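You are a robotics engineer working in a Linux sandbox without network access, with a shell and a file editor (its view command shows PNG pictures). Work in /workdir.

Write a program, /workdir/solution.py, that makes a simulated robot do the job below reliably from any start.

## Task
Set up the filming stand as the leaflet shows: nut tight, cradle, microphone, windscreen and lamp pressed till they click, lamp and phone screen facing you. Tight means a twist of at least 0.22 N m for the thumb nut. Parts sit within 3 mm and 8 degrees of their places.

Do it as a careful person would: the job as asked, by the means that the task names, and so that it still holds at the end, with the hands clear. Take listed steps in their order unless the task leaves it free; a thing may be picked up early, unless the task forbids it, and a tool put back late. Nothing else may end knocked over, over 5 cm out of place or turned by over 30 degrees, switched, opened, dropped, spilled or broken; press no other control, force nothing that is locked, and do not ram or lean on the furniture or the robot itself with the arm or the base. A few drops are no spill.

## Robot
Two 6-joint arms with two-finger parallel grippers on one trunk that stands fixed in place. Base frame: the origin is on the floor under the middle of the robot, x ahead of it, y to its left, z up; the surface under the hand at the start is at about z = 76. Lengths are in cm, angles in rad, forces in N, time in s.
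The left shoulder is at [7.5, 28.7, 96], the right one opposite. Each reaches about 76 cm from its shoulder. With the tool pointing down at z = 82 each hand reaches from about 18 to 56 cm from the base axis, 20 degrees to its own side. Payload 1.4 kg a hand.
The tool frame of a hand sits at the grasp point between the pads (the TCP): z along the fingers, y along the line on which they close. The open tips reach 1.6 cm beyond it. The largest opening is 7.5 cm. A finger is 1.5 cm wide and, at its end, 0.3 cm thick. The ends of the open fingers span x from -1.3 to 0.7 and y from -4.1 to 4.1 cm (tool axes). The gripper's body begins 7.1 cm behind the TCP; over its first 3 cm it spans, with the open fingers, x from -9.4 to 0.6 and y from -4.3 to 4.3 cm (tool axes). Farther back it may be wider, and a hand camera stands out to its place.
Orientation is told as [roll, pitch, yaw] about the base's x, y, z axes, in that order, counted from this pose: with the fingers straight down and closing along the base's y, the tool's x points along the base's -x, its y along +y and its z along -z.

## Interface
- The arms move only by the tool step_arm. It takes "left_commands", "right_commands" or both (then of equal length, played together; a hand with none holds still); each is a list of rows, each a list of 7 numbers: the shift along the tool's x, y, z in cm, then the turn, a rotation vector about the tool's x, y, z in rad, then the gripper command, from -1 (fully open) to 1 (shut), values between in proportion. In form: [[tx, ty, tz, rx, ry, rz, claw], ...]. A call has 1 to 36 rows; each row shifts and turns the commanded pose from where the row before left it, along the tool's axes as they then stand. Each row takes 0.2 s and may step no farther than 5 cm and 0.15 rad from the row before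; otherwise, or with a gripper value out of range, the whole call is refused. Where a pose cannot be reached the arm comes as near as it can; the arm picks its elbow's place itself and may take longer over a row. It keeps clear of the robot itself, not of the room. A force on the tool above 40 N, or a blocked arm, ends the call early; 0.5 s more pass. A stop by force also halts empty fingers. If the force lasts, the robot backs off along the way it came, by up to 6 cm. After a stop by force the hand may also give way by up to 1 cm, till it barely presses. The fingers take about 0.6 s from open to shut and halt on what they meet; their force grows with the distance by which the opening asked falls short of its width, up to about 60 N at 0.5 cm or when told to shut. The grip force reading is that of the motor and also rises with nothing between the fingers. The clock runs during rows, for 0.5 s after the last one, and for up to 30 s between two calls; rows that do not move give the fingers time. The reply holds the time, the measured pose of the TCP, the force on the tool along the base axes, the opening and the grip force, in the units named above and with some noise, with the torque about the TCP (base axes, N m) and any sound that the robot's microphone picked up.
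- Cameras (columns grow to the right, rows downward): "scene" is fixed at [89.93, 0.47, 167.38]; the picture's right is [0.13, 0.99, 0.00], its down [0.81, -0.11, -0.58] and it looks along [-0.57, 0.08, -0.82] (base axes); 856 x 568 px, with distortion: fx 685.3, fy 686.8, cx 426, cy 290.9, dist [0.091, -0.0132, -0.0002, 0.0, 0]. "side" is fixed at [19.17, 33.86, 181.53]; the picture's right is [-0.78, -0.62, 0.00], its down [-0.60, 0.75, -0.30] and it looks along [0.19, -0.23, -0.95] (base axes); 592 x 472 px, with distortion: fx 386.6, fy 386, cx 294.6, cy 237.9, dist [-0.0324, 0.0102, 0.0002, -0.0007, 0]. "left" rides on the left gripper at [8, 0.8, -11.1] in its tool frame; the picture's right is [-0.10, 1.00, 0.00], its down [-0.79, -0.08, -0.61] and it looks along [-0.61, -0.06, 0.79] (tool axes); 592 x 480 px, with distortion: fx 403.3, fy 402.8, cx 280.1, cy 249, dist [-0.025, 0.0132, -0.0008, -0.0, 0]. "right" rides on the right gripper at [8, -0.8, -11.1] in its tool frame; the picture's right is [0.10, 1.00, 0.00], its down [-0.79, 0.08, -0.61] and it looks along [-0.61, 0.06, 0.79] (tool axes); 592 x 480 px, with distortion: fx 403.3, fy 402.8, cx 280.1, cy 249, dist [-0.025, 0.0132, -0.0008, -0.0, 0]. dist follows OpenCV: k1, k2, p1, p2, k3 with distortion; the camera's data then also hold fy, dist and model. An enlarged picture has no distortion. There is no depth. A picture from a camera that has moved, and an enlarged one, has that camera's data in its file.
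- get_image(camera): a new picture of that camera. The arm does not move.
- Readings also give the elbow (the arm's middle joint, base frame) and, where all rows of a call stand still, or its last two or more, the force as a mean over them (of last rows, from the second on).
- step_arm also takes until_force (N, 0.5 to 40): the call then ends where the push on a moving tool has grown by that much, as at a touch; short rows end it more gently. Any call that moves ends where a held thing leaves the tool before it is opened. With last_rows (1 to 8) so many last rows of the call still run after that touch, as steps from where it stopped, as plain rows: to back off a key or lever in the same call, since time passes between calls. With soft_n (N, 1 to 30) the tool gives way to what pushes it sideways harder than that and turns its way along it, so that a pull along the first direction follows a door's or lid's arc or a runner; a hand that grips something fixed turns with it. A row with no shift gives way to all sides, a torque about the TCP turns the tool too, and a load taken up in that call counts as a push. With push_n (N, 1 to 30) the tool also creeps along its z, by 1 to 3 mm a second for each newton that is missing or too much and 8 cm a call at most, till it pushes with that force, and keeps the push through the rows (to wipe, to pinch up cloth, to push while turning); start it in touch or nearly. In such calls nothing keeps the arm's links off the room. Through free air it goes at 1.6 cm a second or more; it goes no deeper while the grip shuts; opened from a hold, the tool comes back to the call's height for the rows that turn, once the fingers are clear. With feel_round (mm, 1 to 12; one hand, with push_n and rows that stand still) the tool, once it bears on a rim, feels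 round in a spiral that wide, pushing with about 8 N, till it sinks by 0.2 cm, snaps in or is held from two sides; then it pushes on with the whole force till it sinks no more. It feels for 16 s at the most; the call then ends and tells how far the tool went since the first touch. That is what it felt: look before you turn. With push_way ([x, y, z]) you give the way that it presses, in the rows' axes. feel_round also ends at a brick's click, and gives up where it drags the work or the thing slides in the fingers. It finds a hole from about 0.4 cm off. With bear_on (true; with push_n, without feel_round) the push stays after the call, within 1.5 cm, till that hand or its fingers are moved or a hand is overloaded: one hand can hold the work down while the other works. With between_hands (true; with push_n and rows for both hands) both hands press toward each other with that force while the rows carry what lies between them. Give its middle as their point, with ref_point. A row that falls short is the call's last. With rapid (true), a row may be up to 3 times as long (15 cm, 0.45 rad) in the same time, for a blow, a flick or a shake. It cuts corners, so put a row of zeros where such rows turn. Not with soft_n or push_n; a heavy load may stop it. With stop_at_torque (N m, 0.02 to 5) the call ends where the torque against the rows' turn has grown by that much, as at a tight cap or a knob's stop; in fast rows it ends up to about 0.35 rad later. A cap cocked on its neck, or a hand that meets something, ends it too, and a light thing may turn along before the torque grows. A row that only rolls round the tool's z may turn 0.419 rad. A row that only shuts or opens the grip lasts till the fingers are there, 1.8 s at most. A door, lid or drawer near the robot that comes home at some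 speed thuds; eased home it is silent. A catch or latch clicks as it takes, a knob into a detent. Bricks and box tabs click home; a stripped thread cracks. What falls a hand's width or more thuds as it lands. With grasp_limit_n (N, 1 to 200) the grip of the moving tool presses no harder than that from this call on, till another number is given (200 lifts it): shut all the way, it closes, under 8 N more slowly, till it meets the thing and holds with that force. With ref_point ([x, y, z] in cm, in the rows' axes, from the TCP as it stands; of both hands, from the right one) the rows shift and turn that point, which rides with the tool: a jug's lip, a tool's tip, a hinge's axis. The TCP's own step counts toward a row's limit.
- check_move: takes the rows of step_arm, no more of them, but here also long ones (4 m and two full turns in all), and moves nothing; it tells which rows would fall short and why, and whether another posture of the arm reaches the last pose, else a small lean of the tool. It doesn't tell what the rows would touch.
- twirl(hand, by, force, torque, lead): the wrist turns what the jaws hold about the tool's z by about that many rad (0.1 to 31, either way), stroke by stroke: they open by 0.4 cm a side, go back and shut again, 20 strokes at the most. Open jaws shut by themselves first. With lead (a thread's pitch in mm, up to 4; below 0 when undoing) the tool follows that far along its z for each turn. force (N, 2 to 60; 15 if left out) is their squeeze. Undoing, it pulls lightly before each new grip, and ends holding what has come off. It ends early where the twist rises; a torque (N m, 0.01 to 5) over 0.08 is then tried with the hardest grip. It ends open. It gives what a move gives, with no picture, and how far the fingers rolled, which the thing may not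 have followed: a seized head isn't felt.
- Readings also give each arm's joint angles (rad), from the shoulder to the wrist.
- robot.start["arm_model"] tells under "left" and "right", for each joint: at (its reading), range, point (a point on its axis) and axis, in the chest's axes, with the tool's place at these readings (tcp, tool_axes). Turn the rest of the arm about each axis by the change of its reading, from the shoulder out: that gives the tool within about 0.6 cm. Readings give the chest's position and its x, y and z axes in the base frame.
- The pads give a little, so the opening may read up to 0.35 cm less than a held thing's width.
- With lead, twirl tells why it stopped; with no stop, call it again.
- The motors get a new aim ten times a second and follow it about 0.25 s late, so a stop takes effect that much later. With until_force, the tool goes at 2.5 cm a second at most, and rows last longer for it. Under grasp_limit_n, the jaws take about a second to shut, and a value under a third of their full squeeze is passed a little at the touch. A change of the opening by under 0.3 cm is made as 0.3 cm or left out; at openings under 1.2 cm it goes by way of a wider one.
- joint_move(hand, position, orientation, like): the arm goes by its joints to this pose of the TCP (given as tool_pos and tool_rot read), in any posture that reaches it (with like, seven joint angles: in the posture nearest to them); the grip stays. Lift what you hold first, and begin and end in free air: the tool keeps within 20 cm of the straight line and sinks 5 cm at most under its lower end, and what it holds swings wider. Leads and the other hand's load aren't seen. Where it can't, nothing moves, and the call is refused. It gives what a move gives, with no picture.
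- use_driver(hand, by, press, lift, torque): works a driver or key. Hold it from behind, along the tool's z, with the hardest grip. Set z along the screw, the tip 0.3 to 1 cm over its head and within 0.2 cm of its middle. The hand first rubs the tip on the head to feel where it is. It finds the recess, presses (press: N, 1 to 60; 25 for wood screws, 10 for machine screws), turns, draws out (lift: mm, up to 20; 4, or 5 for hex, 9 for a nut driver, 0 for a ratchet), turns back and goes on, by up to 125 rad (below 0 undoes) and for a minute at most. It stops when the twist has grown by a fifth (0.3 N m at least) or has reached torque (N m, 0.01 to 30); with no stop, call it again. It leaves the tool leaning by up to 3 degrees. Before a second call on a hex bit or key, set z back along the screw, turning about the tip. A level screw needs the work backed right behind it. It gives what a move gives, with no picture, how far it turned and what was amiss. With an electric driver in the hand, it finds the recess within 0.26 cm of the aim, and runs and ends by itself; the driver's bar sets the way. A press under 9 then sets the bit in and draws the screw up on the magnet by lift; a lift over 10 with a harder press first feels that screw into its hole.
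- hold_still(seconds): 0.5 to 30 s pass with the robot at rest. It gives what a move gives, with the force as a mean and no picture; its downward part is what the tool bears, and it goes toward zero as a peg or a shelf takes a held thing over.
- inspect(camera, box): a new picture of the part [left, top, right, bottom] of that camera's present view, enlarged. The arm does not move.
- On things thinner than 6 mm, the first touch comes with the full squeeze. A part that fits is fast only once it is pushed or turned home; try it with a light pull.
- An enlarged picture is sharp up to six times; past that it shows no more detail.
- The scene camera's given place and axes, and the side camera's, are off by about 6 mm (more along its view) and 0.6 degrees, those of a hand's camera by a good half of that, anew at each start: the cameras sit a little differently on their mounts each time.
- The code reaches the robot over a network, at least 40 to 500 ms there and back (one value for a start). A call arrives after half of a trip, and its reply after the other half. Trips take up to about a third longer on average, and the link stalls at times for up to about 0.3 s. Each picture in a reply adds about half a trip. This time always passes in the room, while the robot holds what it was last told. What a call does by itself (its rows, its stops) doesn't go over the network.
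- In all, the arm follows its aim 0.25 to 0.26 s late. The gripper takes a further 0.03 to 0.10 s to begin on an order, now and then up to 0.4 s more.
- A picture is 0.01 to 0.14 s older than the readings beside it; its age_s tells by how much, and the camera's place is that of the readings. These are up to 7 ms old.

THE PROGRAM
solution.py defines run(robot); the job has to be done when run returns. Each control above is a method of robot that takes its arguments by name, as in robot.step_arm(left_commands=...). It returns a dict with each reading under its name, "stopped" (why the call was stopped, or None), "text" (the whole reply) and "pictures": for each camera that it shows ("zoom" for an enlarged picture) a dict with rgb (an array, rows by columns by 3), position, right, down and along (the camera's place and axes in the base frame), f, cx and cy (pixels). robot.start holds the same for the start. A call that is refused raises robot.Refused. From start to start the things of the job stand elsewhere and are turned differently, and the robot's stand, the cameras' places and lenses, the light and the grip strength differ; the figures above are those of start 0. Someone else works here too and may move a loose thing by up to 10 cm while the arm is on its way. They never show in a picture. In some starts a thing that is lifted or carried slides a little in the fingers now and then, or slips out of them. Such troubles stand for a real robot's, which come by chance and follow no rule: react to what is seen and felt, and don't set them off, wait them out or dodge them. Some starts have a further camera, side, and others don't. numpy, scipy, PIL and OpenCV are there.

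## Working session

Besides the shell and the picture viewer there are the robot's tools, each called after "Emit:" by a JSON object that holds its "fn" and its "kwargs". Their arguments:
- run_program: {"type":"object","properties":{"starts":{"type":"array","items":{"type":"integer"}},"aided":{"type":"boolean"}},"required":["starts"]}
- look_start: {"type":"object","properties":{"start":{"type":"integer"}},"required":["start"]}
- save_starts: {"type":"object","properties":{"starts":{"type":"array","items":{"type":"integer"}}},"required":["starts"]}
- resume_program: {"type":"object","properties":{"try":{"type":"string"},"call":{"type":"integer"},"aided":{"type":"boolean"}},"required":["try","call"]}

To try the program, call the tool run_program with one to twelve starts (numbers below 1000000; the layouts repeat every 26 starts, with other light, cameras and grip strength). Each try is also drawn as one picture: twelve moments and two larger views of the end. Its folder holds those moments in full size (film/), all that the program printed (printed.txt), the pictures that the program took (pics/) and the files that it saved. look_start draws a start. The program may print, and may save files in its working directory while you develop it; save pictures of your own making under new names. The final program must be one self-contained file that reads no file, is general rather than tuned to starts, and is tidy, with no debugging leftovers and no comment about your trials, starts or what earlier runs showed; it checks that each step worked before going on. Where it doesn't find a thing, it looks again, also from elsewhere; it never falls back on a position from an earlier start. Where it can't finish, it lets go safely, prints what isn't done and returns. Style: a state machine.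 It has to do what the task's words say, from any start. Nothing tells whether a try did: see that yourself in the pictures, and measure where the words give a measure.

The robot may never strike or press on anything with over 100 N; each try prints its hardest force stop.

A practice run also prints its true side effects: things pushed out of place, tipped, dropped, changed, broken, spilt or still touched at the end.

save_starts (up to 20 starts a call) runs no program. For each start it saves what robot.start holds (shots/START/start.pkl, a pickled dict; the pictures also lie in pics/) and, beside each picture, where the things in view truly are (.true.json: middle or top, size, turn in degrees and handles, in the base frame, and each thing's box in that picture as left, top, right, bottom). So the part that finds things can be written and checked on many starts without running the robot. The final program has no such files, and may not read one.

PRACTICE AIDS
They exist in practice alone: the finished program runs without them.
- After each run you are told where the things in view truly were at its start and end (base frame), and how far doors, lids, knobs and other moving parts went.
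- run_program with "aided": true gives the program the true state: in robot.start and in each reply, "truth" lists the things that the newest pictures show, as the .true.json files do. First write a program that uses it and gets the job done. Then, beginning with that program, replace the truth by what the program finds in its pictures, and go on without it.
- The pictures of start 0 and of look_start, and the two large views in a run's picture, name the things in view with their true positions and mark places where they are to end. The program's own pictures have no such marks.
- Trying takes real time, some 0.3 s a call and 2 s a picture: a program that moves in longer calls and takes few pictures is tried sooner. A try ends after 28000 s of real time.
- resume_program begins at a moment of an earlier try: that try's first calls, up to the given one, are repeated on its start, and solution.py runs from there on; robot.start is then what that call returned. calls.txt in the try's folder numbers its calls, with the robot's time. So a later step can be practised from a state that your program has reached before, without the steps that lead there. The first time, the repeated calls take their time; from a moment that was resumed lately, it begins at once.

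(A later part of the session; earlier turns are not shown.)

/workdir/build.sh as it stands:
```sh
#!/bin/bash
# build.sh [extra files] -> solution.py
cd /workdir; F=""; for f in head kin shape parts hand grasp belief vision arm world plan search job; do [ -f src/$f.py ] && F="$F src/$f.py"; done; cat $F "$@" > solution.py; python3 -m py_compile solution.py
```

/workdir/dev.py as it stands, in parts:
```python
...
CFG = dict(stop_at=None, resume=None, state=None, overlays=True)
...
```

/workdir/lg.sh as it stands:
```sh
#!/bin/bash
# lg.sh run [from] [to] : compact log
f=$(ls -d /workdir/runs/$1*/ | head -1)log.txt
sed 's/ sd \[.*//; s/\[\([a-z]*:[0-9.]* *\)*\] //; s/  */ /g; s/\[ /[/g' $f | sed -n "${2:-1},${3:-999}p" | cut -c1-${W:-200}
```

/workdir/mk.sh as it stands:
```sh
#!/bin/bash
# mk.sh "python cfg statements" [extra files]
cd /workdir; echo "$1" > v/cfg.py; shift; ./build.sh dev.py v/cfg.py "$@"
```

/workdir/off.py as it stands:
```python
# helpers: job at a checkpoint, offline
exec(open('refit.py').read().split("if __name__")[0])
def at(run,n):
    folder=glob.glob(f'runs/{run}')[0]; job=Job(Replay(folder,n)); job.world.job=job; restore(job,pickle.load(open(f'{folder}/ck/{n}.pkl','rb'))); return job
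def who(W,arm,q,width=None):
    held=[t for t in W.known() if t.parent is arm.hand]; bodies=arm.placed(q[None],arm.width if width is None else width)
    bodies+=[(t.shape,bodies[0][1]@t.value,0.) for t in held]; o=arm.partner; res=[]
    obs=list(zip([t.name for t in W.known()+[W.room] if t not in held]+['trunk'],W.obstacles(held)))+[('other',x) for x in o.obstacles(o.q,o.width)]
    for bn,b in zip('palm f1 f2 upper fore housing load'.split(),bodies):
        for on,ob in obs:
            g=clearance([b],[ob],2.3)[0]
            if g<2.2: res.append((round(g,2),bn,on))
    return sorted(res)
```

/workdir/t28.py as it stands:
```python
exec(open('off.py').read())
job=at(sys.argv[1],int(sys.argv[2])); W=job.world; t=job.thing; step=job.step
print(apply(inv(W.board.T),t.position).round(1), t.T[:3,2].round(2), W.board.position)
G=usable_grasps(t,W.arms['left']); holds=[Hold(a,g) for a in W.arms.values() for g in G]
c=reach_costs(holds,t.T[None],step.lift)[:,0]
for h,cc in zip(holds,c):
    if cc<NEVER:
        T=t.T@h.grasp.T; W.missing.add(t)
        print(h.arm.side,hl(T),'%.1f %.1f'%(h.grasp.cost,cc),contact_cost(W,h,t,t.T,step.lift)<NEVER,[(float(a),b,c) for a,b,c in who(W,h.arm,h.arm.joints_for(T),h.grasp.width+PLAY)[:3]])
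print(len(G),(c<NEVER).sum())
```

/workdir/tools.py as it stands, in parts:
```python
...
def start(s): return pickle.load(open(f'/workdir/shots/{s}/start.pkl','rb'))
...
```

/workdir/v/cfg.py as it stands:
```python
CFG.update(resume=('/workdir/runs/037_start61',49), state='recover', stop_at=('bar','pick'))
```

Emit:
{"fn": "resume_program", "kwargs": {"try": "037_start61", "call": 49}}

```text
start 61: the program ran to its end; ended at 195 s after 49 calls; force stops 0; side effects: none; picture: runs/038_start61/film.png
truly, at the start (base frame, cm): shutter remote middle [63.3, -28.1, 77.5], turned 18.0 degrees; cross bar middle [35.0, 4.0, 78.4], turned -90.0 degrees; pink phone middle [54.5, -27.0, 84.2], turned 0.0 degrees; thumb nut middle [36.7, -15.8, 77.6], turned -14.0 degrees; phone cradle middle [57.4, -35.0, 77.7], turned 12.0 degrees; microphone middle [45.7, 32.5, 77.9], turned -137.0 degrees; foam windscreen middle [37.3, 30.7, 78.9], turned 72.0 degrees; small ring lamp middle [54.0, 35.0, 87.6], turned -90.0 degrees; filming stand work board middle [47.0, 5.0, 78.0], turned -90.0 degrees; filming stand foot middle [52.0, 5.0, 82.6], turned -90.0 degrees
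truly, at the end (base frame, cm): shutter remote middle [49.2, 5.0, 78.9], turned -90.0 degrees; cross bar middle [35.0, 4.0, 78.4], turned -90.0 degrees; pink phone middle [54.5, -27.0, 84.2], turned 0.0 degrees; thumb nut middle [36.7, -15.8, 77.6], turned -14.0 degrees; phone cradle middle [57.4, -35.0, 77.7], turned 12.0 degrees; microphone middle [46.1, 32.1, 78.0], turned -47.0 degrees; foam windscreen middle [37.3, 30.7, 78.9], turned 72.0 degrees; small ring lamp middle [54.0, 35.0, 87.6], turned -90.0 degrees; filming stand foot middle [52.0, 5.0, 82.6], turned -90.0 degrees; filming stand work board middle [47.0, 5.0, 78.0], turned -90.0 degrees; leaflet middle [77.0, 5.0, 89.3], turned -90.0 degrees
truly, parts that move: laptop lid turns from 0 (shut) to 125 (open) degrees: 110.1 at the start, 110.1 to 110.1 on the way, 110.1 at the end
```

```bash
cd /workdir; cat > v/multi.py <<'E'
_run = run
def run(robot):
    c = robot.start['clock']
    CFG.update(min(CASES, key=lambda k: abs(k[0] - c))[1]); _run(robot)
E
./mk.sh "CASES=[(1026,dict(resume=('/workdir/runs/037_start76',446), state='release')),(1158,dict(resume=('/workdir/runs/037_start69',596), state='plan'))]" v/multi.py
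```

```text
(no output)
```

Emit:
{"fn": "resume_program", "kwargs": {"try": "037_start76", "call": 446}}

```text
start 76: the program ran to its end; ended at 1203 s after 83 calls; force stops 0; side effects: none; picture: runs/039_start76/film.png
truly, at the start (base frame, cm): shutter remote middle [33.7, -35.5, 77.5], turned 49.0 degrees; cross bar middle [25.0, -1.0, 78.4], turned -90.0 degrees; pink phone middle [44.5, -32.0, 84.2], turned 0.0 degrees; thumb nut middle [38.2, -16.2, 77.6], turned -135.0 degrees; phone cradle middle [30.1, -26.0, 77.7], turned 150.0 degrees; microphone middle [40.0, 21.9, 77.9], turned -82.0 degrees; foam windscreen middle [30.5, 32.3, 78.9], turned 21.0 degrees; small ring lamp middle [44.0, 30.0, 87.6], turned -90.0 degrees; filming stand work board middle [37.0, 0.0, 78.0], turned -90.0 degrees; filming stand foot middle [42.0, 0.0, 82.6], turned -90.0 degrees; leaflet middle [67.0, 0.0, 89.3], turned -90.0 degrees
truly, at the end (base frame, cm): shutter remote middle [39.2, 0.1, 78.9], turned -90.0 degrees; cross bar middle [44.8, -2.0, 83.4], turned -91.0 degrees; pink phone middle [44.4, -13.5, 91.9], turned -89.0 degrees; thumb nut middle [44.8, 0.0, 84.6], turned 174.0 degrees; phone cradle middle [44.6, -13.5, 85.1], turned 91.0 degrees; microphone middle [44.9, 10.5, 86.6], turned -177.0 degrees; foam windscreen middle [44.9, 10.5, 90.0], turned -104.0 degrees; small ring lamp middle [44.8, 0.0, 95.7], turned -89.0 degrees
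phone: it did not stay in its place
The stand is set up.
```

Emit:
{"fn": "resume_program", "kwargs": {"try": "037_start69", "call": 596}}

```text
start 69: the program ran to its end; ended at 1583 s after 154 calls; force stops 0; side effects: none; picture: runs/040_start69/film.png
truly, at the start (base frame, cm): shutter remote middle [43.0, -27.3, 77.5], turned -1.0 degrees; cross bar middle [35.0, 9.0, 78.4], turned -90.0 degrees; pink phone middle [54.5, -22.0, 84.2], turned 0.0 degrees; thumb nut middle [55.4, -3.6, 77.6], turned -69.0 degrees; phone cradle middle [36.5, -11.3, 77.7], turned -163.0 degrees; microphone middle [49.8, 25.3, 77.9], turned -19.0 degrees; foam windscreen middle [44.5, 37.8, 78.9], turned 47.0 degrees; small ring lamp middle [54.0, 40.0, 87.6], turned -90.0 degrees; filming stand work board middle [47.0, 10.0, 78.0], turned -90.0 degrees; filming stand foot middle [52.0, 10.0, 82.6], turned -90.0 degrees
truly, at the end (base frame, cm): shutter remote middle [49.2, 10.0, 78.9], turned -91.0 degrees; cross bar middle [54.8, 8.0, 83.4], turned -92.0 degrees; pink phone middle [72.3, -16.7, 76.4], turned -110.0 degrees; thumb nut middle [54.8, 10.0, 84.6], turned -50.0 degrees; phone cradle middle [54.4, -3.6, 85.1], turned 88.0 degrees; microphone middle [55.1, 20.4, 86.6], turned 180.0 degrees; foam windscreen middle [55.1, 20.4, 90.0], turned 105.0 degrees; small ring lamp middle [54.0, 40.0, 87.6], turned -90.0 degrees; dragon t-shirt middle [45.4, -65.4, 80.1], its own corners (two of the hem, then the upper outer ends) [[31.9, -61.0, 76.2], [45.5, -63.6, 76.1], [36.9, -73.0, 76.3], [38.5, -57.6, 76.1]], the middle of its top edge [59.4, -66.3, 76.9], 13% lying open
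phone: no hold takes it to its place
phone: no hold takes it to its place
phone: no hold takes it to its place
phone: no hold takes it to its place
phone: no hold takes it to its place
phone: no hold takes it to its place
phone: no hold takes it to its place
phone: no hold takes it to its place
phone: no hold takes it to its place
phone: no hold takes it to its place
phone: no hold takes it to its place
Not done: phone, lamp
```

```bash
cd /workdir; W=200 ./lg.sh 039 1 30; W=200 ./lg.sh 040 1 12; ls runs/040_start69/ck | sort -n | head -4; python3 t28.py 040_start69 606 | grep -v "l89\|l90\|l59\|l79" | cut -c1-200
```

```text
== 446 phone plan clock 1026 real 1274 cpu 1 mem 91
 route R7.2[-0.6 -0. 8. ] [44.1 -13.8 92.1] h-1 l31 > [44. -13.9 92.1] h0 l31 cost 2.3
== 446 phone release clock 1026 real 1274 cpu 2 mem 91
 447 push rows 3 F [2. 1.2 -2.3] M [0. -0.05 -0.03] w 7.1 off [1.2 -0.6 -1.1]
 450 see phone 0.65 toseat [0.6 0.2 -0.1]mm [-0.1 -3.7 -1. ]
 !! SETBACK it did not stay in its place
== 450 phone recover clock 1033 real 1289 cpu 2 mem 125
== 452 phone plan clock 1037 real 1291 cpu 3 mem 125
 route L0.8[-0. 2. 7.1] [44.1 -11.9 91.2] h-89 l51 > [44.5 -12. 91.2] h-91 l50 cost 1.1
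== 452 phone pick clock 1037 real 1292 cpu 3 mem 125
 457 see phone 0.66 toseat [1. -0.3 -0.1]mm [0.1 -4.8 -0.9]
 458 settle True in 1 err [0.6 -1.4 1.2] 0.4deg margin 0.67
 459 see phone 0.72 toseat [1.4 -0.1 -0.2]mm [0.1 -5. -0.1]
 461 settle False in 2 err [0.8 -0.5 1.8] 0.3deg margin 0.63
 462 see phone 0.75 toseat [1.1 -0.3 -0.2]mm [0.1 -5. -0.6]
 463 settle True in 1 err [-0.5 -0.9 0.1] 0.4deg margin 0.63
 464 grip left 0.0 40 -> 0.78 39.1
 465 push rows 3 F [-1. 1.4 -0.9] M [0.05 0.02 0.06] w 0.78 off [1.8 -0.7 0.2]
 466 see phone 0.77 inhand toseat [0.2 1. -0.8]mm [0.8 -5.1 -2.2]
 470 settle False in 4 err [0.8 0.4 0.7] 0.7deg margin 0.58
== 470 phone release clock 1075 real 1338 cpu 5 mem 149
 471 push rows 3 F [-0.7 -0.3 -0.7] M [0.07 -0.02 -0.02] w 0.78 off [0.7 0.7 -0.3]
 474 see phone 0.88 toseat [-1.1 0.1 0.1]mm [1.8 -0.6 -1.4]
== 474 lamp plan clock 1081 real 1349 cpu 6 mem 149
 route R2.5[-0.6 -1. 18.1] [43.9 28.5 95.9] h29 l90 > [44.4 -1.5 103.9] h29 l90 cost 4.7
== 474 lamp pick clock 1081 real 1350 cpu 7 mem 149
 480 see lamp 0.51 togrip [-1.3 -19.6 -65.4]mm [0. 0.3 -0.4]
 482 settle True in 2 err [-0.9 0.7 -1.2] 0.7deg margin 0.54
 483 see lamp 0.70 togrip [1.1 2.2 -37.4]mm [0.3 0.7 -0.1]
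 484 settle True in 1 err [1. 0.6 1.2] 0.3deg margin 0.38
== 596 phone plan clock 1158 real 1487 cpu 1 mem 89
== 596 phone search clock 1158 real 1487 cpu 1 mem 89
 closer phone [(0.37, [73.0, -17.0, 76.0]), (0.32, [73.0, -17.0, 77.0]), (0.26, [50.0, 6.0, 78.0]), (0.24, [72.0, -17.0, 77.0])] -> 0.69
 find pho 0.69 [72.8 -17.2 76. ] up[-1. -0. -0.]
== 606 phone plan clock 1167 real 1510 cpu 10 mem 417
 route cost 1001.0
 route cost 1001.0
 route cost 1001.0
 !! SETBACK no hold takes it to its place
== 606 phone recover clock 1167 real 1518 cpu 18 mem 417
== 606 phone plan clock 1167 real 1518 cpu 18 mem 417
== 606 phone search clock 1167 real 1518 cpu 18 mem 417
596.pkl
606.pkl
616.pkl
622.pkl
[ 18.5 -24.2  -0.5] [ 0.94 -0.35 -0.01] [47.56  9.68 76.55]
right [ 67.5 -15.1  77.3] h-22 l44 5.9 1.1 False [(-0.97, 'f1', 'room'), (0.27, 'f2', 'room'), (0.83, 'f2', 'board')]
386 19
```

```bash
cd /workdir; ./mk.sh pass; df -h . | tail -1; du -sh runs
```

```text
/dev/vda        252G   12G   70G  15% /
10G	runs
```

Emit:
{"fn": "run_program", "kwargs": {"starts": [78,79,80,81,84,85,86,87,88,89]}}

```text
start 78: the program ran to its end; ended at 1016 s after 523 calls; force stops 0; side effects: none; picture: runs/041_start78/film.png
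truly, at the start (base frame, cm): shutter remote middle [50.0, -29.2, 77.5], turned 6.0 degrees; cross bar middle [30.0, 9.0, 78.4], turned -90.0 degrees; pink phone middle [49.5, -22.0, 84.2], turned 0.0 degrees; thumb nut middle [55.0, -9.8, 77.6], turned 160.0 degrees; phone cradle middle [46.8, -7.5, 77.7], turned 170.0 degrees; microphone middle [42.3, 27.5, 77.9], turned 114.0 degrees; foam windscreen middle [32.3, 38.5, 78.9], turned -63.0 degrees; small ring lamp middle [49.0, 40.0, 87.6], turned -90.0 degrees; filming stand work board middle [42.0, 10.0, 78.0], turned -90.0 degrees; filming stand foot middle [47.0, 10.0, 82.6], turned -90.0 degrees
truly, at the end (base frame, cm): shutter remote middle [44.3, 10.0, 78.9], turned -90.0 degrees; cross bar middle [49.8, 8.0, 83.4], turned -92.0 degrees; pink phone middle [49.4, -3.5, 91.8], turned -94.0 degrees; thumb nut middle [49.8, 10.0, 84.6], turned -179.0 degrees; phone cradle middle [49.4, -3.5, 85.0], turned 87.0 degrees; microphone middle [50.2, 20.5, 86.6], turned -97.0 degrees; foam windscreen middle [50.2, 20.5, 90.0], turned -40.0 degrees; small ring lamp middle [49.8, 10.0, 95.7], turned -90.0 degrees; dragon t-shirt middle [40.4, -65.4, 80.1], its own corners (two of the hem, then the upper outer ends) [[26.9, -61.0, 76.2], [40.5, -63.6, 76.1], [31.9, -73.0, 76.3], [33.5, -57.6, 76.1]], the middle of its top edge [54.4, -66.3, 76.9], 13% lying open; filming stand work board middle [42.0, 10.0, 78.0], turned -90.0 degrees
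cradle: it lies the other way round
The stand is set up.

start 79: the program ran to its end; ended at 1073 s after 536 calls; force stops 0; side effects: none; picture: runs/041_start79/film.png
truly, at the start (base frame, cm): shutter remote middle [38.5, -27.2, 77.5], turned -168.0 degrees; cross bar middle [30.0, 4.0, 78.4], turned -90.0 degrees; pink phone middle [49.5, -27.0, 84.2], turned 0.0 degrees; thumb nut middle [44.1, -19.3, 77.6], turned 135.0 degrees; phone cradle middle [30.4, -26.4, 77.7], turned -86.0 degrees; microphone middle [45.0, 27.9, 77.9], turned 15.0 degrees; foam windscreen middle [31.0, 31.3, 78.9], turned -55.0 degrees; small ring lamp middle [49.0, 35.0, 87.6], turned -90.0 degrees; filming stand work board middle [42.0, 5.0, 78.0], turned -90.0 degrees; filming stand foot middle [47.0, 5.0, 82.6], turned -90.0 degrees
truly, at the end (base frame, cm): shutter remote middle [44.2, 5.0, 78.9], turned -90.0 degrees; cross bar middle [49.8, 3.0, 83.4], turned -92.0 degrees; pink phone middle [49.4, -8.6, 91.8], turned -93.0 degrees; thumb nut middle [49.8, 5.0, 84.6], turned 123.0 degrees; phone cradle middle [49.4, -8.5, 85.1], turned 87.0 degrees; microphone middle [50.1, 15.5, 86.6], turned -139.0 degrees; foam windscreen middle [50.1, 15.5, 90.0], turned -138.0 degrees; small ring lamp middle [49.8, 5.0, 95.7], turned -89.0 degrees
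cradle: it lies the other way round
cradle: stopped in row 13 (left hand): the held thing left the tool; the commanded pose is now the measured one
cradle: it does not show where it was
phone: it did not stay in its place
The stand is set up.

start 80: the program ran to its end; ended at 1178 s after 583 calls; force stops 0; side effects: none; picture: runs/041_start80/film.png
truly, at the start (base frame, cm): shutter remote middle [33.5, -25.1, 77.5], turned 113.0 degrees; cross bar middle [30.0, 9.0, 78.4], turned -90.0 degrees; pink phone middle [49.5, -22.0, 84.2], turned 0.0 degrees; thumb nut middle [53.9, -7.9, 77.6], turned -17.0 degrees; phone cradle middle [42.7, -31.6, 77.7], turned -106.0 degrees; microphone middle [35.1, 33.4, 77.9], turned -85.0 degrees; foam windscreen middle [39.2, 42.0, 78.9], turned -86.0 degrees; small ring lamp middle [49.0, 40.0, 87.6], turned -90.0 degrees; filming stand work board middle [42.0, 10.0, 78.0], turned -90.0 degrees; filming stand foot middle [47.0, 10.0, 82.6], turned -90.0 degrees
truly, at the end (base frame, cm): shutter remote middle [44.2, 9.9, 78.9], turned -89.0 degrees; cross bar middle [49.8, 8.0, 83.4], turned -91.0 degrees; pink phone middle [49.5, -3.5, 91.8], turned -92.0 degrees; thumb nut middle [49.8, 10.0, 84.6], turned -11.0 degrees; phone cradle middle [49.5, -3.5, 85.0], turned 87.0 degrees; microphone middle [50.1, 20.4, 86.6], turned 180.0 degrees; foam windscreen middle [50.1, 20.4, 90.0], turned -102.0 degrees; small ring lamp middle [49.8, 10.0, 95.7], turned -90.0 degrees; dragon t-shirt middle [40.4, -65.4, 80.1], its own corners (two of the hem, then the upper outer ends) [[26.9, -61.0, 76.2], [40.5, -63.6, 76.1], [31.9, -73.0, 76.3], [33.5, -57.6, 76.1]], the middle of its top edge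 [54.4, -66.3, 76.9], 13% lying open; filming stand work board middle [42.0, 10.0, 78.0], turned -90.0 degrees; filming stand foot middle [47.0, 10.0, 82.6], turned -90.0 degrees
bar: stopped in row 8 (left hand): the held thing left the tool; the commanded pose is now the measured one
cradle: it lies the other way round
cradle: it does not show where it was
The stand is set up.

start 81: the program ran to its end; ended at 1140 s after 560 calls; force stops 0; side effects: none; picture: runs/041_start81/film.png
truly, at the start (base frame, cm): shutter remote middle [33.2, -37.8, 77.5], turned 22.0 degrees; cross bar middle [30.0, -1.0, 78.4], turned -90.0 degrees; pink phone middle [49.5, -32.0, 84.2], turned 0.0 degrees; thumb nut middle [57.0, -9.1, 77.6], turned -57.0 degrees; phone cradle middle [42.3, -41.0, 77.7], turned 93.0 degrees; microphone middle [45.3, 19.4, 77.9], turned 104.0 degrees; foam windscreen middle [31.2, 29.3, 78.9], turned -19.0 degrees; small ring lamp middle [49.0, 30.0, 87.6], turned -90.0 degrees; filming stand work board middle [42.0, 0.0, 78.0], turned -90.0 degrees; filming stand foot middle [47.0, 0.0, 82.6], turned -90.0 degrees
truly, at the end (base frame, cm): shutter remote middle [44.2, 0.0, 78.9], turned -88.0 degrees; cross bar middle [49.8, -2.0, 83.4], turned -91.0 degrees; pink phone middle [49.6, -13.5, 91.9], turned -91.0 degrees; thumb nut middle [49.8, 0.0, 84.6], turned -49.0 degrees; phone cradle middle [49.6, -13.5, 85.1], turned 89.0 degrees; microphone middle [50.0, 10.5, 86.6], turned -92.0 degrees; foam windscreen middle [50.0, 10.5, 90.0], turned -94.0 degrees; small ring lamp middle [49.8, 0.0, 95.7], turned -90.0 degrees
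phone: it did not stay in its place
The stand is set up.

start 84: the program ran to its end; ended at 1085 s after 523 calls; force stops 0; side effects: none; picture: runs/041_start84/film.png
truly, at the start (base frame, cm): shutter remote middle [31.2, -36.6, 77.5], turned -76.0 degrees; cross bar middle [30.0, -6.0, 78.4], turned -90.0 degrees; pink phone middle [49.5, -37.0, 84.2], turned 0.0 degrees; thumb nut middle [29.8, -25.1, 77.6], turned 100.0 degrees; phone cradle middle [53.0, -23.5, 77.7], turned 84.0 degrees; microphone middle [43.9, 11.9, 77.9], turned 79.0 degrees; foam windscreen middle [27.7, 21.7, 78.9], turned -177.0 degrees; small ring lamp middle [49.0, 25.0, 87.6], turned -90.0 degrees; filming stand work board middle [42.0, -5.0, 78.0], turned -90.0 degrees; filming stand foot middle [47.0, -5.0, 82.6], turned -90.0 degrees
truly, at the end (base frame, cm): shutter remote middle [44.3, -5.0, 78.9], turned -90.0 degrees; cross bar middle [49.9, -7.0, 83.4], turned -88.0 degrees; pink phone middle [50.3, -18.5, 91.8], turned -89.0 degrees; thumb nut middle [49.8, -5.0, 84.6], turned 50.0 degrees; phone cradle middle [50.3, -18.5, 85.0], turned -89.0 degrees; microphone middle [49.4, 5.5, 86.6], turned -84.0 degrees; foam windscreen middle [49.4, 5.5, 90.0], turned -99.0 degrees; small ring lamp middle [49.8, -5.0, 95.7], turned -90.0 degrees; filming stand work board middle [42.0, -5.0, 78.0], turned -90.0 degrees
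phone: it did not stay in its place
The stand is set up.

start 85: the program ran to its end; ended at 1158 s after 629 calls; force stops 0; side effects: none; picture: runs/041_start85/film.png
truly, at the start (base frame, cm): shutter remote middle [44.6, -29.0, 77.5], turned -147.0 degrees; cross bar middle [35.0, 4.0, 78.4], turned -90.0 degrees; pink phone middle [54.5, -27.0, 84.2], turned 0.0 degrees; thumb nut middle [37.6, -16.4, 77.6], turned 39.0 degrees; phone cradle middle [47.0, -18.3, 77.7], turned -99.0 degrees; microphone middle [39.3, 26.2, 77.9], turned -80.0 degrees; foam windscreen middle [40.4, 31.9, 78.9], turned -109.0 degrees; small ring lamp middle [54.0, 35.0, 87.6], turned -90.0 degrees; filming stand work board middle [47.0, 5.0, 78.0], turned -90.0 degrees; filming stand foot middle [52.0, 5.0, 82.6], turned -90.0 degrees
truly, at the end (base frame, cm): shutter remote middle [49.1, 5.0, 78.9], turned -90.0 degrees; cross bar middle [54.7, 3.0, 83.4], turned -91.0 degrees; pink phone middle [54.5, -8.5, 91.8], turned -92.0 degrees; thumb nut middle [54.8, 5.0, 84.6], turned 60.0 degrees; phone cradle middle [54.4, -8.5, 85.0], turned 88.0 degrees; microphone middle [55.1, 15.5, 86.6], turned 178.0 degrees; foam windscreen middle [55.1, 15.5, 90.0], turned -82.0 degrees; small ring lamp middle [54.8, 5.0, 95.7], turned -90.0 degrees
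bar: stopped in row 9 (left hand): the held thing left the tool; the commanded pose is now the measured one
cradle: it lies the other way round
The stand is set up.

start 86: the program ran to its end; ended at 749 s after 415 calls; force stops 0; side effects: none; picture: runs/041_start86/film.png
truly, at the start (base frame, cm): shutter remote middle [34.1, -20.3, 77.5], turned 178.0 degrees; cross bar middle [30.0, 14.0, 78.4], turned -90.0 degrees; pink phone middle [49.5, -17.0, 84.2], turned 0.0 degrees; thumb nut middle [57.5, -7.2, 77.6], turned 165.0 degrees; phone cradle middle [38.7, -12.3, 77.7], turned -173.0 degrees; microphone middle [43.5, 36.9, 77.9], turned -97.0 degrees; foam windscreen middle [27.7, 45.4, 78.9], turned -96.0 degrees; small ring lamp middle [49.0, 45.0, 87.6], turned -90.0 degrees; filming stand work board middle [42.0, 15.0, 78.0], turned -90.0 degrees; filming stand foot middle [47.0, 15.0, 82.6], turned -90.0 degrees; dragon t-shirt middle [40.5, -60.4, 80.1], its own corners (two of the hem, then the upper outer ends) [[26.9, -56.0, 76.2], [40.5, -58.6, 76.1], [31.9, -68.0, 76.3], [33.5, -52.6, 76.1]], the middle of its top edge [54.4, -61.3, 76.9], 13% lying open; leaflet middle [72.0, 15.0, 89.3], turned -90.0 degrees
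truly, at the end (base frame, cm): shutter remote middle [44.2, 15.0, 78.9], turned -92.0 degrees; cross bar middle [49.8, 13.0, 83.4], turned -91.0 degrees; pink phone middle [49.6, 1.3, 91.9], turned -92.0 degrees; thumb nut middle [49.8, 15.0, 84.6], turned 145.0 degrees; phone cradle middle [49.6, 1.5, 85.1], turned -92.0 degrees; microphone middle [50.0, 25.5, 86.6], turned -165.0 degrees; foam windscreen middle [50.0, 25.5, 90.0], turned 173.0 degrees; small ring lamp middle [49.8, 15.0, 95.7], turned -90.0 degrees; dragon t-shirt middle [40.5, -60.4, 80.1], its own corners (two of the hem, then the upper outer ends) [[26.9, -56.0, 76.2], [40.5, -58.6, 76.1], [31.9, -68.0, 76.3], [33.5, -52.6, 76.1]], the middle of its top edge [54.4, -61.3, 76.9], 13% lying open; filming stand work board middle [42.0, 15.0, 78.0], turned -90.0 degrees; filming stand foot middle [47.0, 15.0, 82.6], turned -90.0 degrees
The stand is set up.

start 87: the program ran to its end; ended at 1115 s after 535 calls; force stops 0; side effects: none; picture: runs/041_start87/film.png
truly, at the start (base frame, cm): shutter remote middle [63.3, -28.1, 77.5], turned 18.0 degrees; cross bar middle [35.0, 4.0, 78.4], turned -90.0 degrees; pink phone middle [54.5, -27.0, 84.2], turned 0.0 degrees; thumb nut middle [36.7, -15.8, 77.6], turned -14.0 degrees; phone cradle middle [57.4, -35.0, 77.7], turned 12.0 degrees; microphone middle [45.7, 32.5, 77.9], turned -137.0 degrees; foam windscreen middle [37.3, 30.7, 78.9], turned 72.0 degrees; small ring lamp middle [54.0, 35.0, 87.6], turned -90.0 degrees; filming stand work board middle [47.0, 5.0, 78.0], turned -90.0 degrees; filming stand foot middle [52.0, 5.0, 82.6], turned -90.0 degrees
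truly, at the end (base frame, cm): shutter remote middle [49.2, 4.9, 78.9], turned -90.0 degrees; cross bar middle [54.8, 2.9, 83.4], turned -91.0 degrees; pink phone middle [54.5, -8.7, 91.9], turned -90.0 degrees; thumb nut middle [54.8, 5.0, 84.6], turned 10.0 degrees; phone cradle middle [54.6, -8.6, 85.1], turned 89.0 degrees; microphone middle [55.0, 15.4, 86.6], turned -165.0 degrees; foam windscreen middle [55.0, 15.4, 90.0], turned 90.0 degrees; small ring lamp middle [54.8, 5.0, 95.7], turned -90.0 degrees
truly, parts that move: laptop lid turns from 0 (shut) to 125 (open) degrees: 110.1 at the start, 110.1 to 110.1 on the way, 110.1 at the end
The stand is set up.

start 88: the program ran to its end; ended at 1135 s after 602 calls; force stops 0; side effects: none; picture: runs/041_start88/film.png
truly, at the start (base frame, cm): shutter remote middle [50.3, -37.6, 77.5], turned -171.0 degrees; cross bar middle [40.0, -1.0, 78.4], turned -90.0 degrees; pink phone middle [59.5, -32.0, 84.2], turned 0.0 degrees; thumb nut middle [40.6, -22.4, 77.6], turned -38.0 degrees; phone cradle middle [53.7, -24.9, 77.7], turned 103.0 degrees; microphone middle [42.1, 19.6, 77.9], turned -175.0 degrees; foam windscreen middle [45.4, 32.3, 78.9], turned 119.0 degrees; small ring lamp middle [59.0, 30.0, 87.6], turned -90.0 degrees; filming stand work board middle [52.0, 0.0, 78.0], turned -90.0 degrees; filming stand foot middle [57.0, 0.0, 82.6], turned -90.0 degrees; dragon t-shirt middle [50.4, -75.4, 80.1], its own corners (two of the hem, then the upper outer ends) [[36.9, -71.0, 76.2], [50.5, -73.6, 76.1], [41.9, -83.0, 76.3], [43.5, -67.6, 76.1]], the middle of its top edge [64.4, -76.3, 76.9], 13% lying open
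truly, at the end (base frame, cm): shutter remote middle [54.2, 0.0, 78.9], turned -90.0 degrees; cross bar middle [59.8, -2.0, 83.4], turned -90.0 degrees; pink phone middle [59.9, -13.6, 91.8], turned -91.0 degrees; thumb nut middle [59.8, 0.0, 84.6], turned -78.0 degrees; phone cradle middle [59.8, -13.5, 85.0], turned 89.0 degrees; microphone middle [59.8, 10.5, 86.6], turned -104.0 degrees; foam windscreen middle [59.8, 10.5, 90.0], turned 136.0 degrees; small ring lamp middle [59.8, 0.0, 95.7], turned -90.0 degrees
microphone: the left hand fell short
The stand is set up.

start 89: the program ran to its end; ended at 1188 s after 629 calls; force stops 0; side effects: none; picture: runs/041_start89/film.png
truly, at the start (base frame, cm): shutter remote middle [41.2, -30.4, 77.5], turned 116.0 degrees; cross bar middle [40.0, 4.0, 78.4], turned -90.0 degrees; pink phone middle [59.5, -27.0, 84.2], turned 0.0 degrees; thumb nut middle [42.9, -13.7, 77.6], turned -57.0 degrees; phone cradle middle [35.1, -16.1, 77.7], turned 103.0 degrees; microphone middle [50.5, 28.9, 77.9], turned -86.0 degrees; foam windscreen middle [37.7, 33.6, 78.9], turned 109.0 degrees; small ring lamp middle [59.0, 35.0, 87.6], turned -90.0 degrees; filming stand work board middle [52.0, 5.0, 78.0], turned -90.0 degrees; filming stand foot middle [57.0, 5.0, 82.6], turned -90.0 degrees
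truly, at the end (base frame, cm): shutter remote middle [54.2, 5.0, 78.9], turned -90.0 degrees; cross bar middle [59.8, 3.0, 83.4], turned -91.0 degrees; pink phone middle [59.5, -8.5, 91.8], turned -91.0 degrees; thumb nut middle [59.8, 5.0, 84.6], turned -69.0 degrees; phone cradle middle [59.5, -8.5, 85.0], turned 89.0 degrees; microphone middle [60.1, 15.5, 86.6], turned 163.0 degrees; foam windscreen middle [60.1, 15.5, 90.0], turned 49.0 degrees; small ring lamp middle [59.8, 5.0, 95.7], turned -89.0 degrees
cradle: stopped in row 7 (left hand): the held thing left the tool; the commanded pose is now the measured one
The stand is set up.
```

```bash
cd /workdir; for r in 041_start79 041_start81 041_start84; do n=$(grep -n " phone release" runs/$r/log.txt | head -1 | cut -d: -f1); echo "#### $r"; W=170 ./lg.sh $r $((n-1)) $((n+24)) | grep -v "settle\|push"; done; n=$(grep -n "fell short" runs/041_start88/log.txt | head -1 | cut -d: -f1); W=300 ./lg.sh 041_start88 $((n-12)) $((n+8))
```

```text
#### 041_start79
 480 see phone 0.70 inhand [1. -0.2 -0. ]mm [-0.1 -0.4 -0.1] toseat [1.3 0.3 1.6]mm [-0.2 -0.4 -0.1]
== 480 phone release clock 973 real 1495 cpu 169 mem 504
 484 see phone 0.77 toseat [0.2 0.5 -0. ]mm [0.4 2. 0.1]
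 !! SETBACK it did not stay in its place
== 484 phone recover clock 979 real 1505 cpu 169 mem 504
== 484 phone plan clock 979 real 1505 cpu 169 mem 504
== 484 lamp plan clock 979 real 1505 cpu 169 mem 504
 route L2.5[-1.1 3.7 17. ] [47.8 38.9 94.6] h9 l85 > [48.8 8.9 102.6] h9 l84 cost 4.4
== 484 lamp pick clock 979 real 1507 cpu 171 mem 504
 490 see lamp 0.74 togrip [-8.9 13.3 -51.3]mm [0.9 0.4 0.1]
 492 see lamp 0.64 togrip [-0.9 0.6 -23.8]mm [-0.6 -0.4 0.1]
 495 see lamp 0.69 togrip [-0.7 -0.4 0.6]mm [-0.2 -0.1 0.1]
 496 grip left 0.0 50 -> 2.28 55.3
 500 see lamp 0.75 inhand 
== 500 lamp plan clock 1013 real 1542 cpu 174 mem 504
 route L2.5[-1.2 3.7 17. ] [47.8 39.2 99.4] h9 l84 > [48.8 8.9 102.6] h7 l84 cost 3.5
== 500 lamp seat clock 1013 real 1542 cpu 174 mem 504
 507 see lamp 0.68 inhand [-0.3 0.1 0. ]mm [0. 0.2 0.2] toseat [1.8 -0. 56. ]mm [-0.2 -0.4 -0.2]
 513 see lamp 0.68 inhand [-0.4 -0. -0. ]mm [-0. 0.1 -0.1] toseat [0.1 0.5 25.1]mm [0.1 -0.3 0.4]
#### 041_start81
 478 see phone 0.77 inhand [0.8 0.2 0. ]mm [0.1 -0.3 0.3] toseat [-0.1 0.8 1.7]mm [0.2 0.2 0.4]
== 478 phone release clock 994 real 1553 cpu 137 mem 365
 482 see phone 0.90 toseat [5.9 1.6 3.2]mm [0.6 -1.3 -0.9]
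 !! SETBACK it did not stay in its place
== 482 phone recover clock 999 real 1564 cpu 138 mem 365
== 484 phone plan clock 1003 real 1567 cpu 138 mem 365
 route L0.8[-0. 0.3 12.1] [50.3 -12.6 96.6] h-90 l70 > [50. -12.6 96.3] h-90 l70 cost 1.8
== 484 phone pick clock 1003 real 1567 cpu 139 mem 365
 490 see phone 0.81 toseat [3. -1.5 2.3]mm [-0.4 -0.7 0.6]
 493 see phone 0.73 toseat [2.6 -1.4 2.2]mm [-0.4 -0.5 0.5]
 495 see phone 0.63 toseat [1.8 -0.7 1.8]mm [-0.1 -0.5 -0. ]
 499 grip left 0.0 40 -> 0.79 34.7
 501 see phone 0.62 inhand toseat [2.2 1.1 1.9]mm [0.9 -0.3 -0.2]
== 505 phone release clock 1042 real 1609 cpu 141 mem 365
 509 see phone 0.84 toseat [0. 0.1 0.1]mm [1.1 0. -0.6]
== 509 lamp plan clock 1048 real 1617 cpu 142 mem 365
 route L2.5[-1.1 3.7 17. ] [47.2 34.3 94.8] h10 l84 > [48.7 4.4 102.8] h10 l85 cost 4.8
== 509 lamp pick clock 1048 real 1619 cpu 143 mem 365
 514 see lamp 0.64 togrip [-5.3 9.7 -54.8]mm [1.4 0.9 0.6]
#### 041_start84
 440 see phone 0.68 inhand [2.7 0.3 -1.2]mm [-0.1 -0.1 3.9] toseat [2. 0.1 0.2]mm [-0.2 -0.3 3.9]
== 440 phone release clock 934 real 1516 cpu 210 mem 370
 444 see phone 0.85 toseat [8.1 1.9 2.7]mm [0.2 -3.1 -0.5]
 !! SETBACK it did not stay in its place
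== 444 phone recover clock 940 real 1527 cpu 212 mem 370
== 444 phone plan clock 940 real 1527 cpu 212 mem 370
 route R7.2[-0.6 0. 7.6] [50.4 -18.9 91.9] h0 l52 > [50. -19.1 91.7] h1 l49 cost 2.5
== 444 phone pick clock 940 real 1528 cpu 212 mem 370
 450 see phone 0.71 toseat [1.2 0.2 2.1]mm [-0.3 -0.9 0.4]
 453 see phone 0.85 toseat [1.7 0.6 2. ]mm [-0.3 -1.1 0.3]
 460 see phone 0.73 toseat [2.6 1.1 1.9]mm [0.2 -1.7 0.3]
 461 grip right 0.0 40 -> 7.11 34.8
 463 see phone 0.70 inhand toseat [2.8 1.5 1.8]mm [0.5 -1.1 -0.2]
== 467 phone release clock 982 real 1575 cpu 216 mem 370
 471 see phone 0.77 toseat [0.7 0.3 0.7]mm [-0. 0.4 -0.7]
== 471 lamp plan clock 986 real 1585 cpu 217 mem 370
 route L2.5[-1.1 -3.7 17. ] [48.4 20.8 94.8] h-9 l85 > [49.1 -9.2 102.8] h-9 l85 cost 4.3
== 471 lamp pick clock 986 real 1587 cpu 218 mem 370
 393 settle True in 0 err [-0.3 -0.7 -0.4] 0.6deg margin 0.77
 394 grip left 0.0 45 -> 1.97 39.5
 397 see microphone 0.70 v166 inhand 
== 397 microphone plan clock 778 real 1269 cpu 108 mem 404
 route L2.1[-0.7 0. 3.4] [42.2 20. 80.9] h4 l34 > [60.3 9.8 86.7] h45 l56 cost 2.5
== 397 microphone seat clock 778 real 1269 cpu 108 mem 404
 401 see microphone 0.63 v166 inhand [0.2 0.1 -0. ]mm [0.1 0.1 -0.7] toseat [1.3 -7.1 43. ]mm [-0.6 0.2 -0.7]
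 404 settle False in 3 err [1. -0.7 4.3] 0.6deg margin 0.22
 407 see microphone 0.63 v166 inhand [0. 0.1 -0.1]mm [0.2 0. -0.5] toseat [0.5 -1.7 16.1]mm [-0.4 -0.1 -0.5]
 409 settle False in 2 err [0.9 -0.4 2.7] 0.4deg margin 0.23
 410 push rows 5 F [-1.4 3.1 1.2] M [-0.03 0.05 -0.02] w 1.97 off [0.4 -3. 8.4]
 >> 411 left hand out of reach, approached as far as the arm can: row 15 (row 15: joint 3 at its end (1 is at the shoulder); short by 0.4 cm and 0.035 rad)
 !! SETBACK the left hand fell short
== 413 microphone recover clock 806 real 1314 cpu 111 mem 404
 414 grip left 0.0 45 -> 1.97 40.1
 417 see microphone 0.61 v166 inhand [0. -0.1 0.1]mm [-0. -0.1 -0.9] toseat [0.3 -0.5 5.5]mm [2.1 0.5 0.2]
== 417 microphone plan clock 808 real 1322 cpu 113 mem 404
 route L2.1[-0.8 -0. 3.4] [60.4 9.8 87.3] h49 l56 > [60.2 9.9 86.7] h47 l56 cost 4.1
== 417 microphone seat clock 808 real 1322 cpu 113 mem 404
 424 see microphone 0.65 v166 inhand [-0.2 0. 0.2]mm [0.1 -0. -0.7] toseat [0.8 0.4 38.2]mm [-0.1 -0. -1.1]
 427 settle False in 3 err [-2.5 2.4 -3.2] 0.8deg margin 0.19
```

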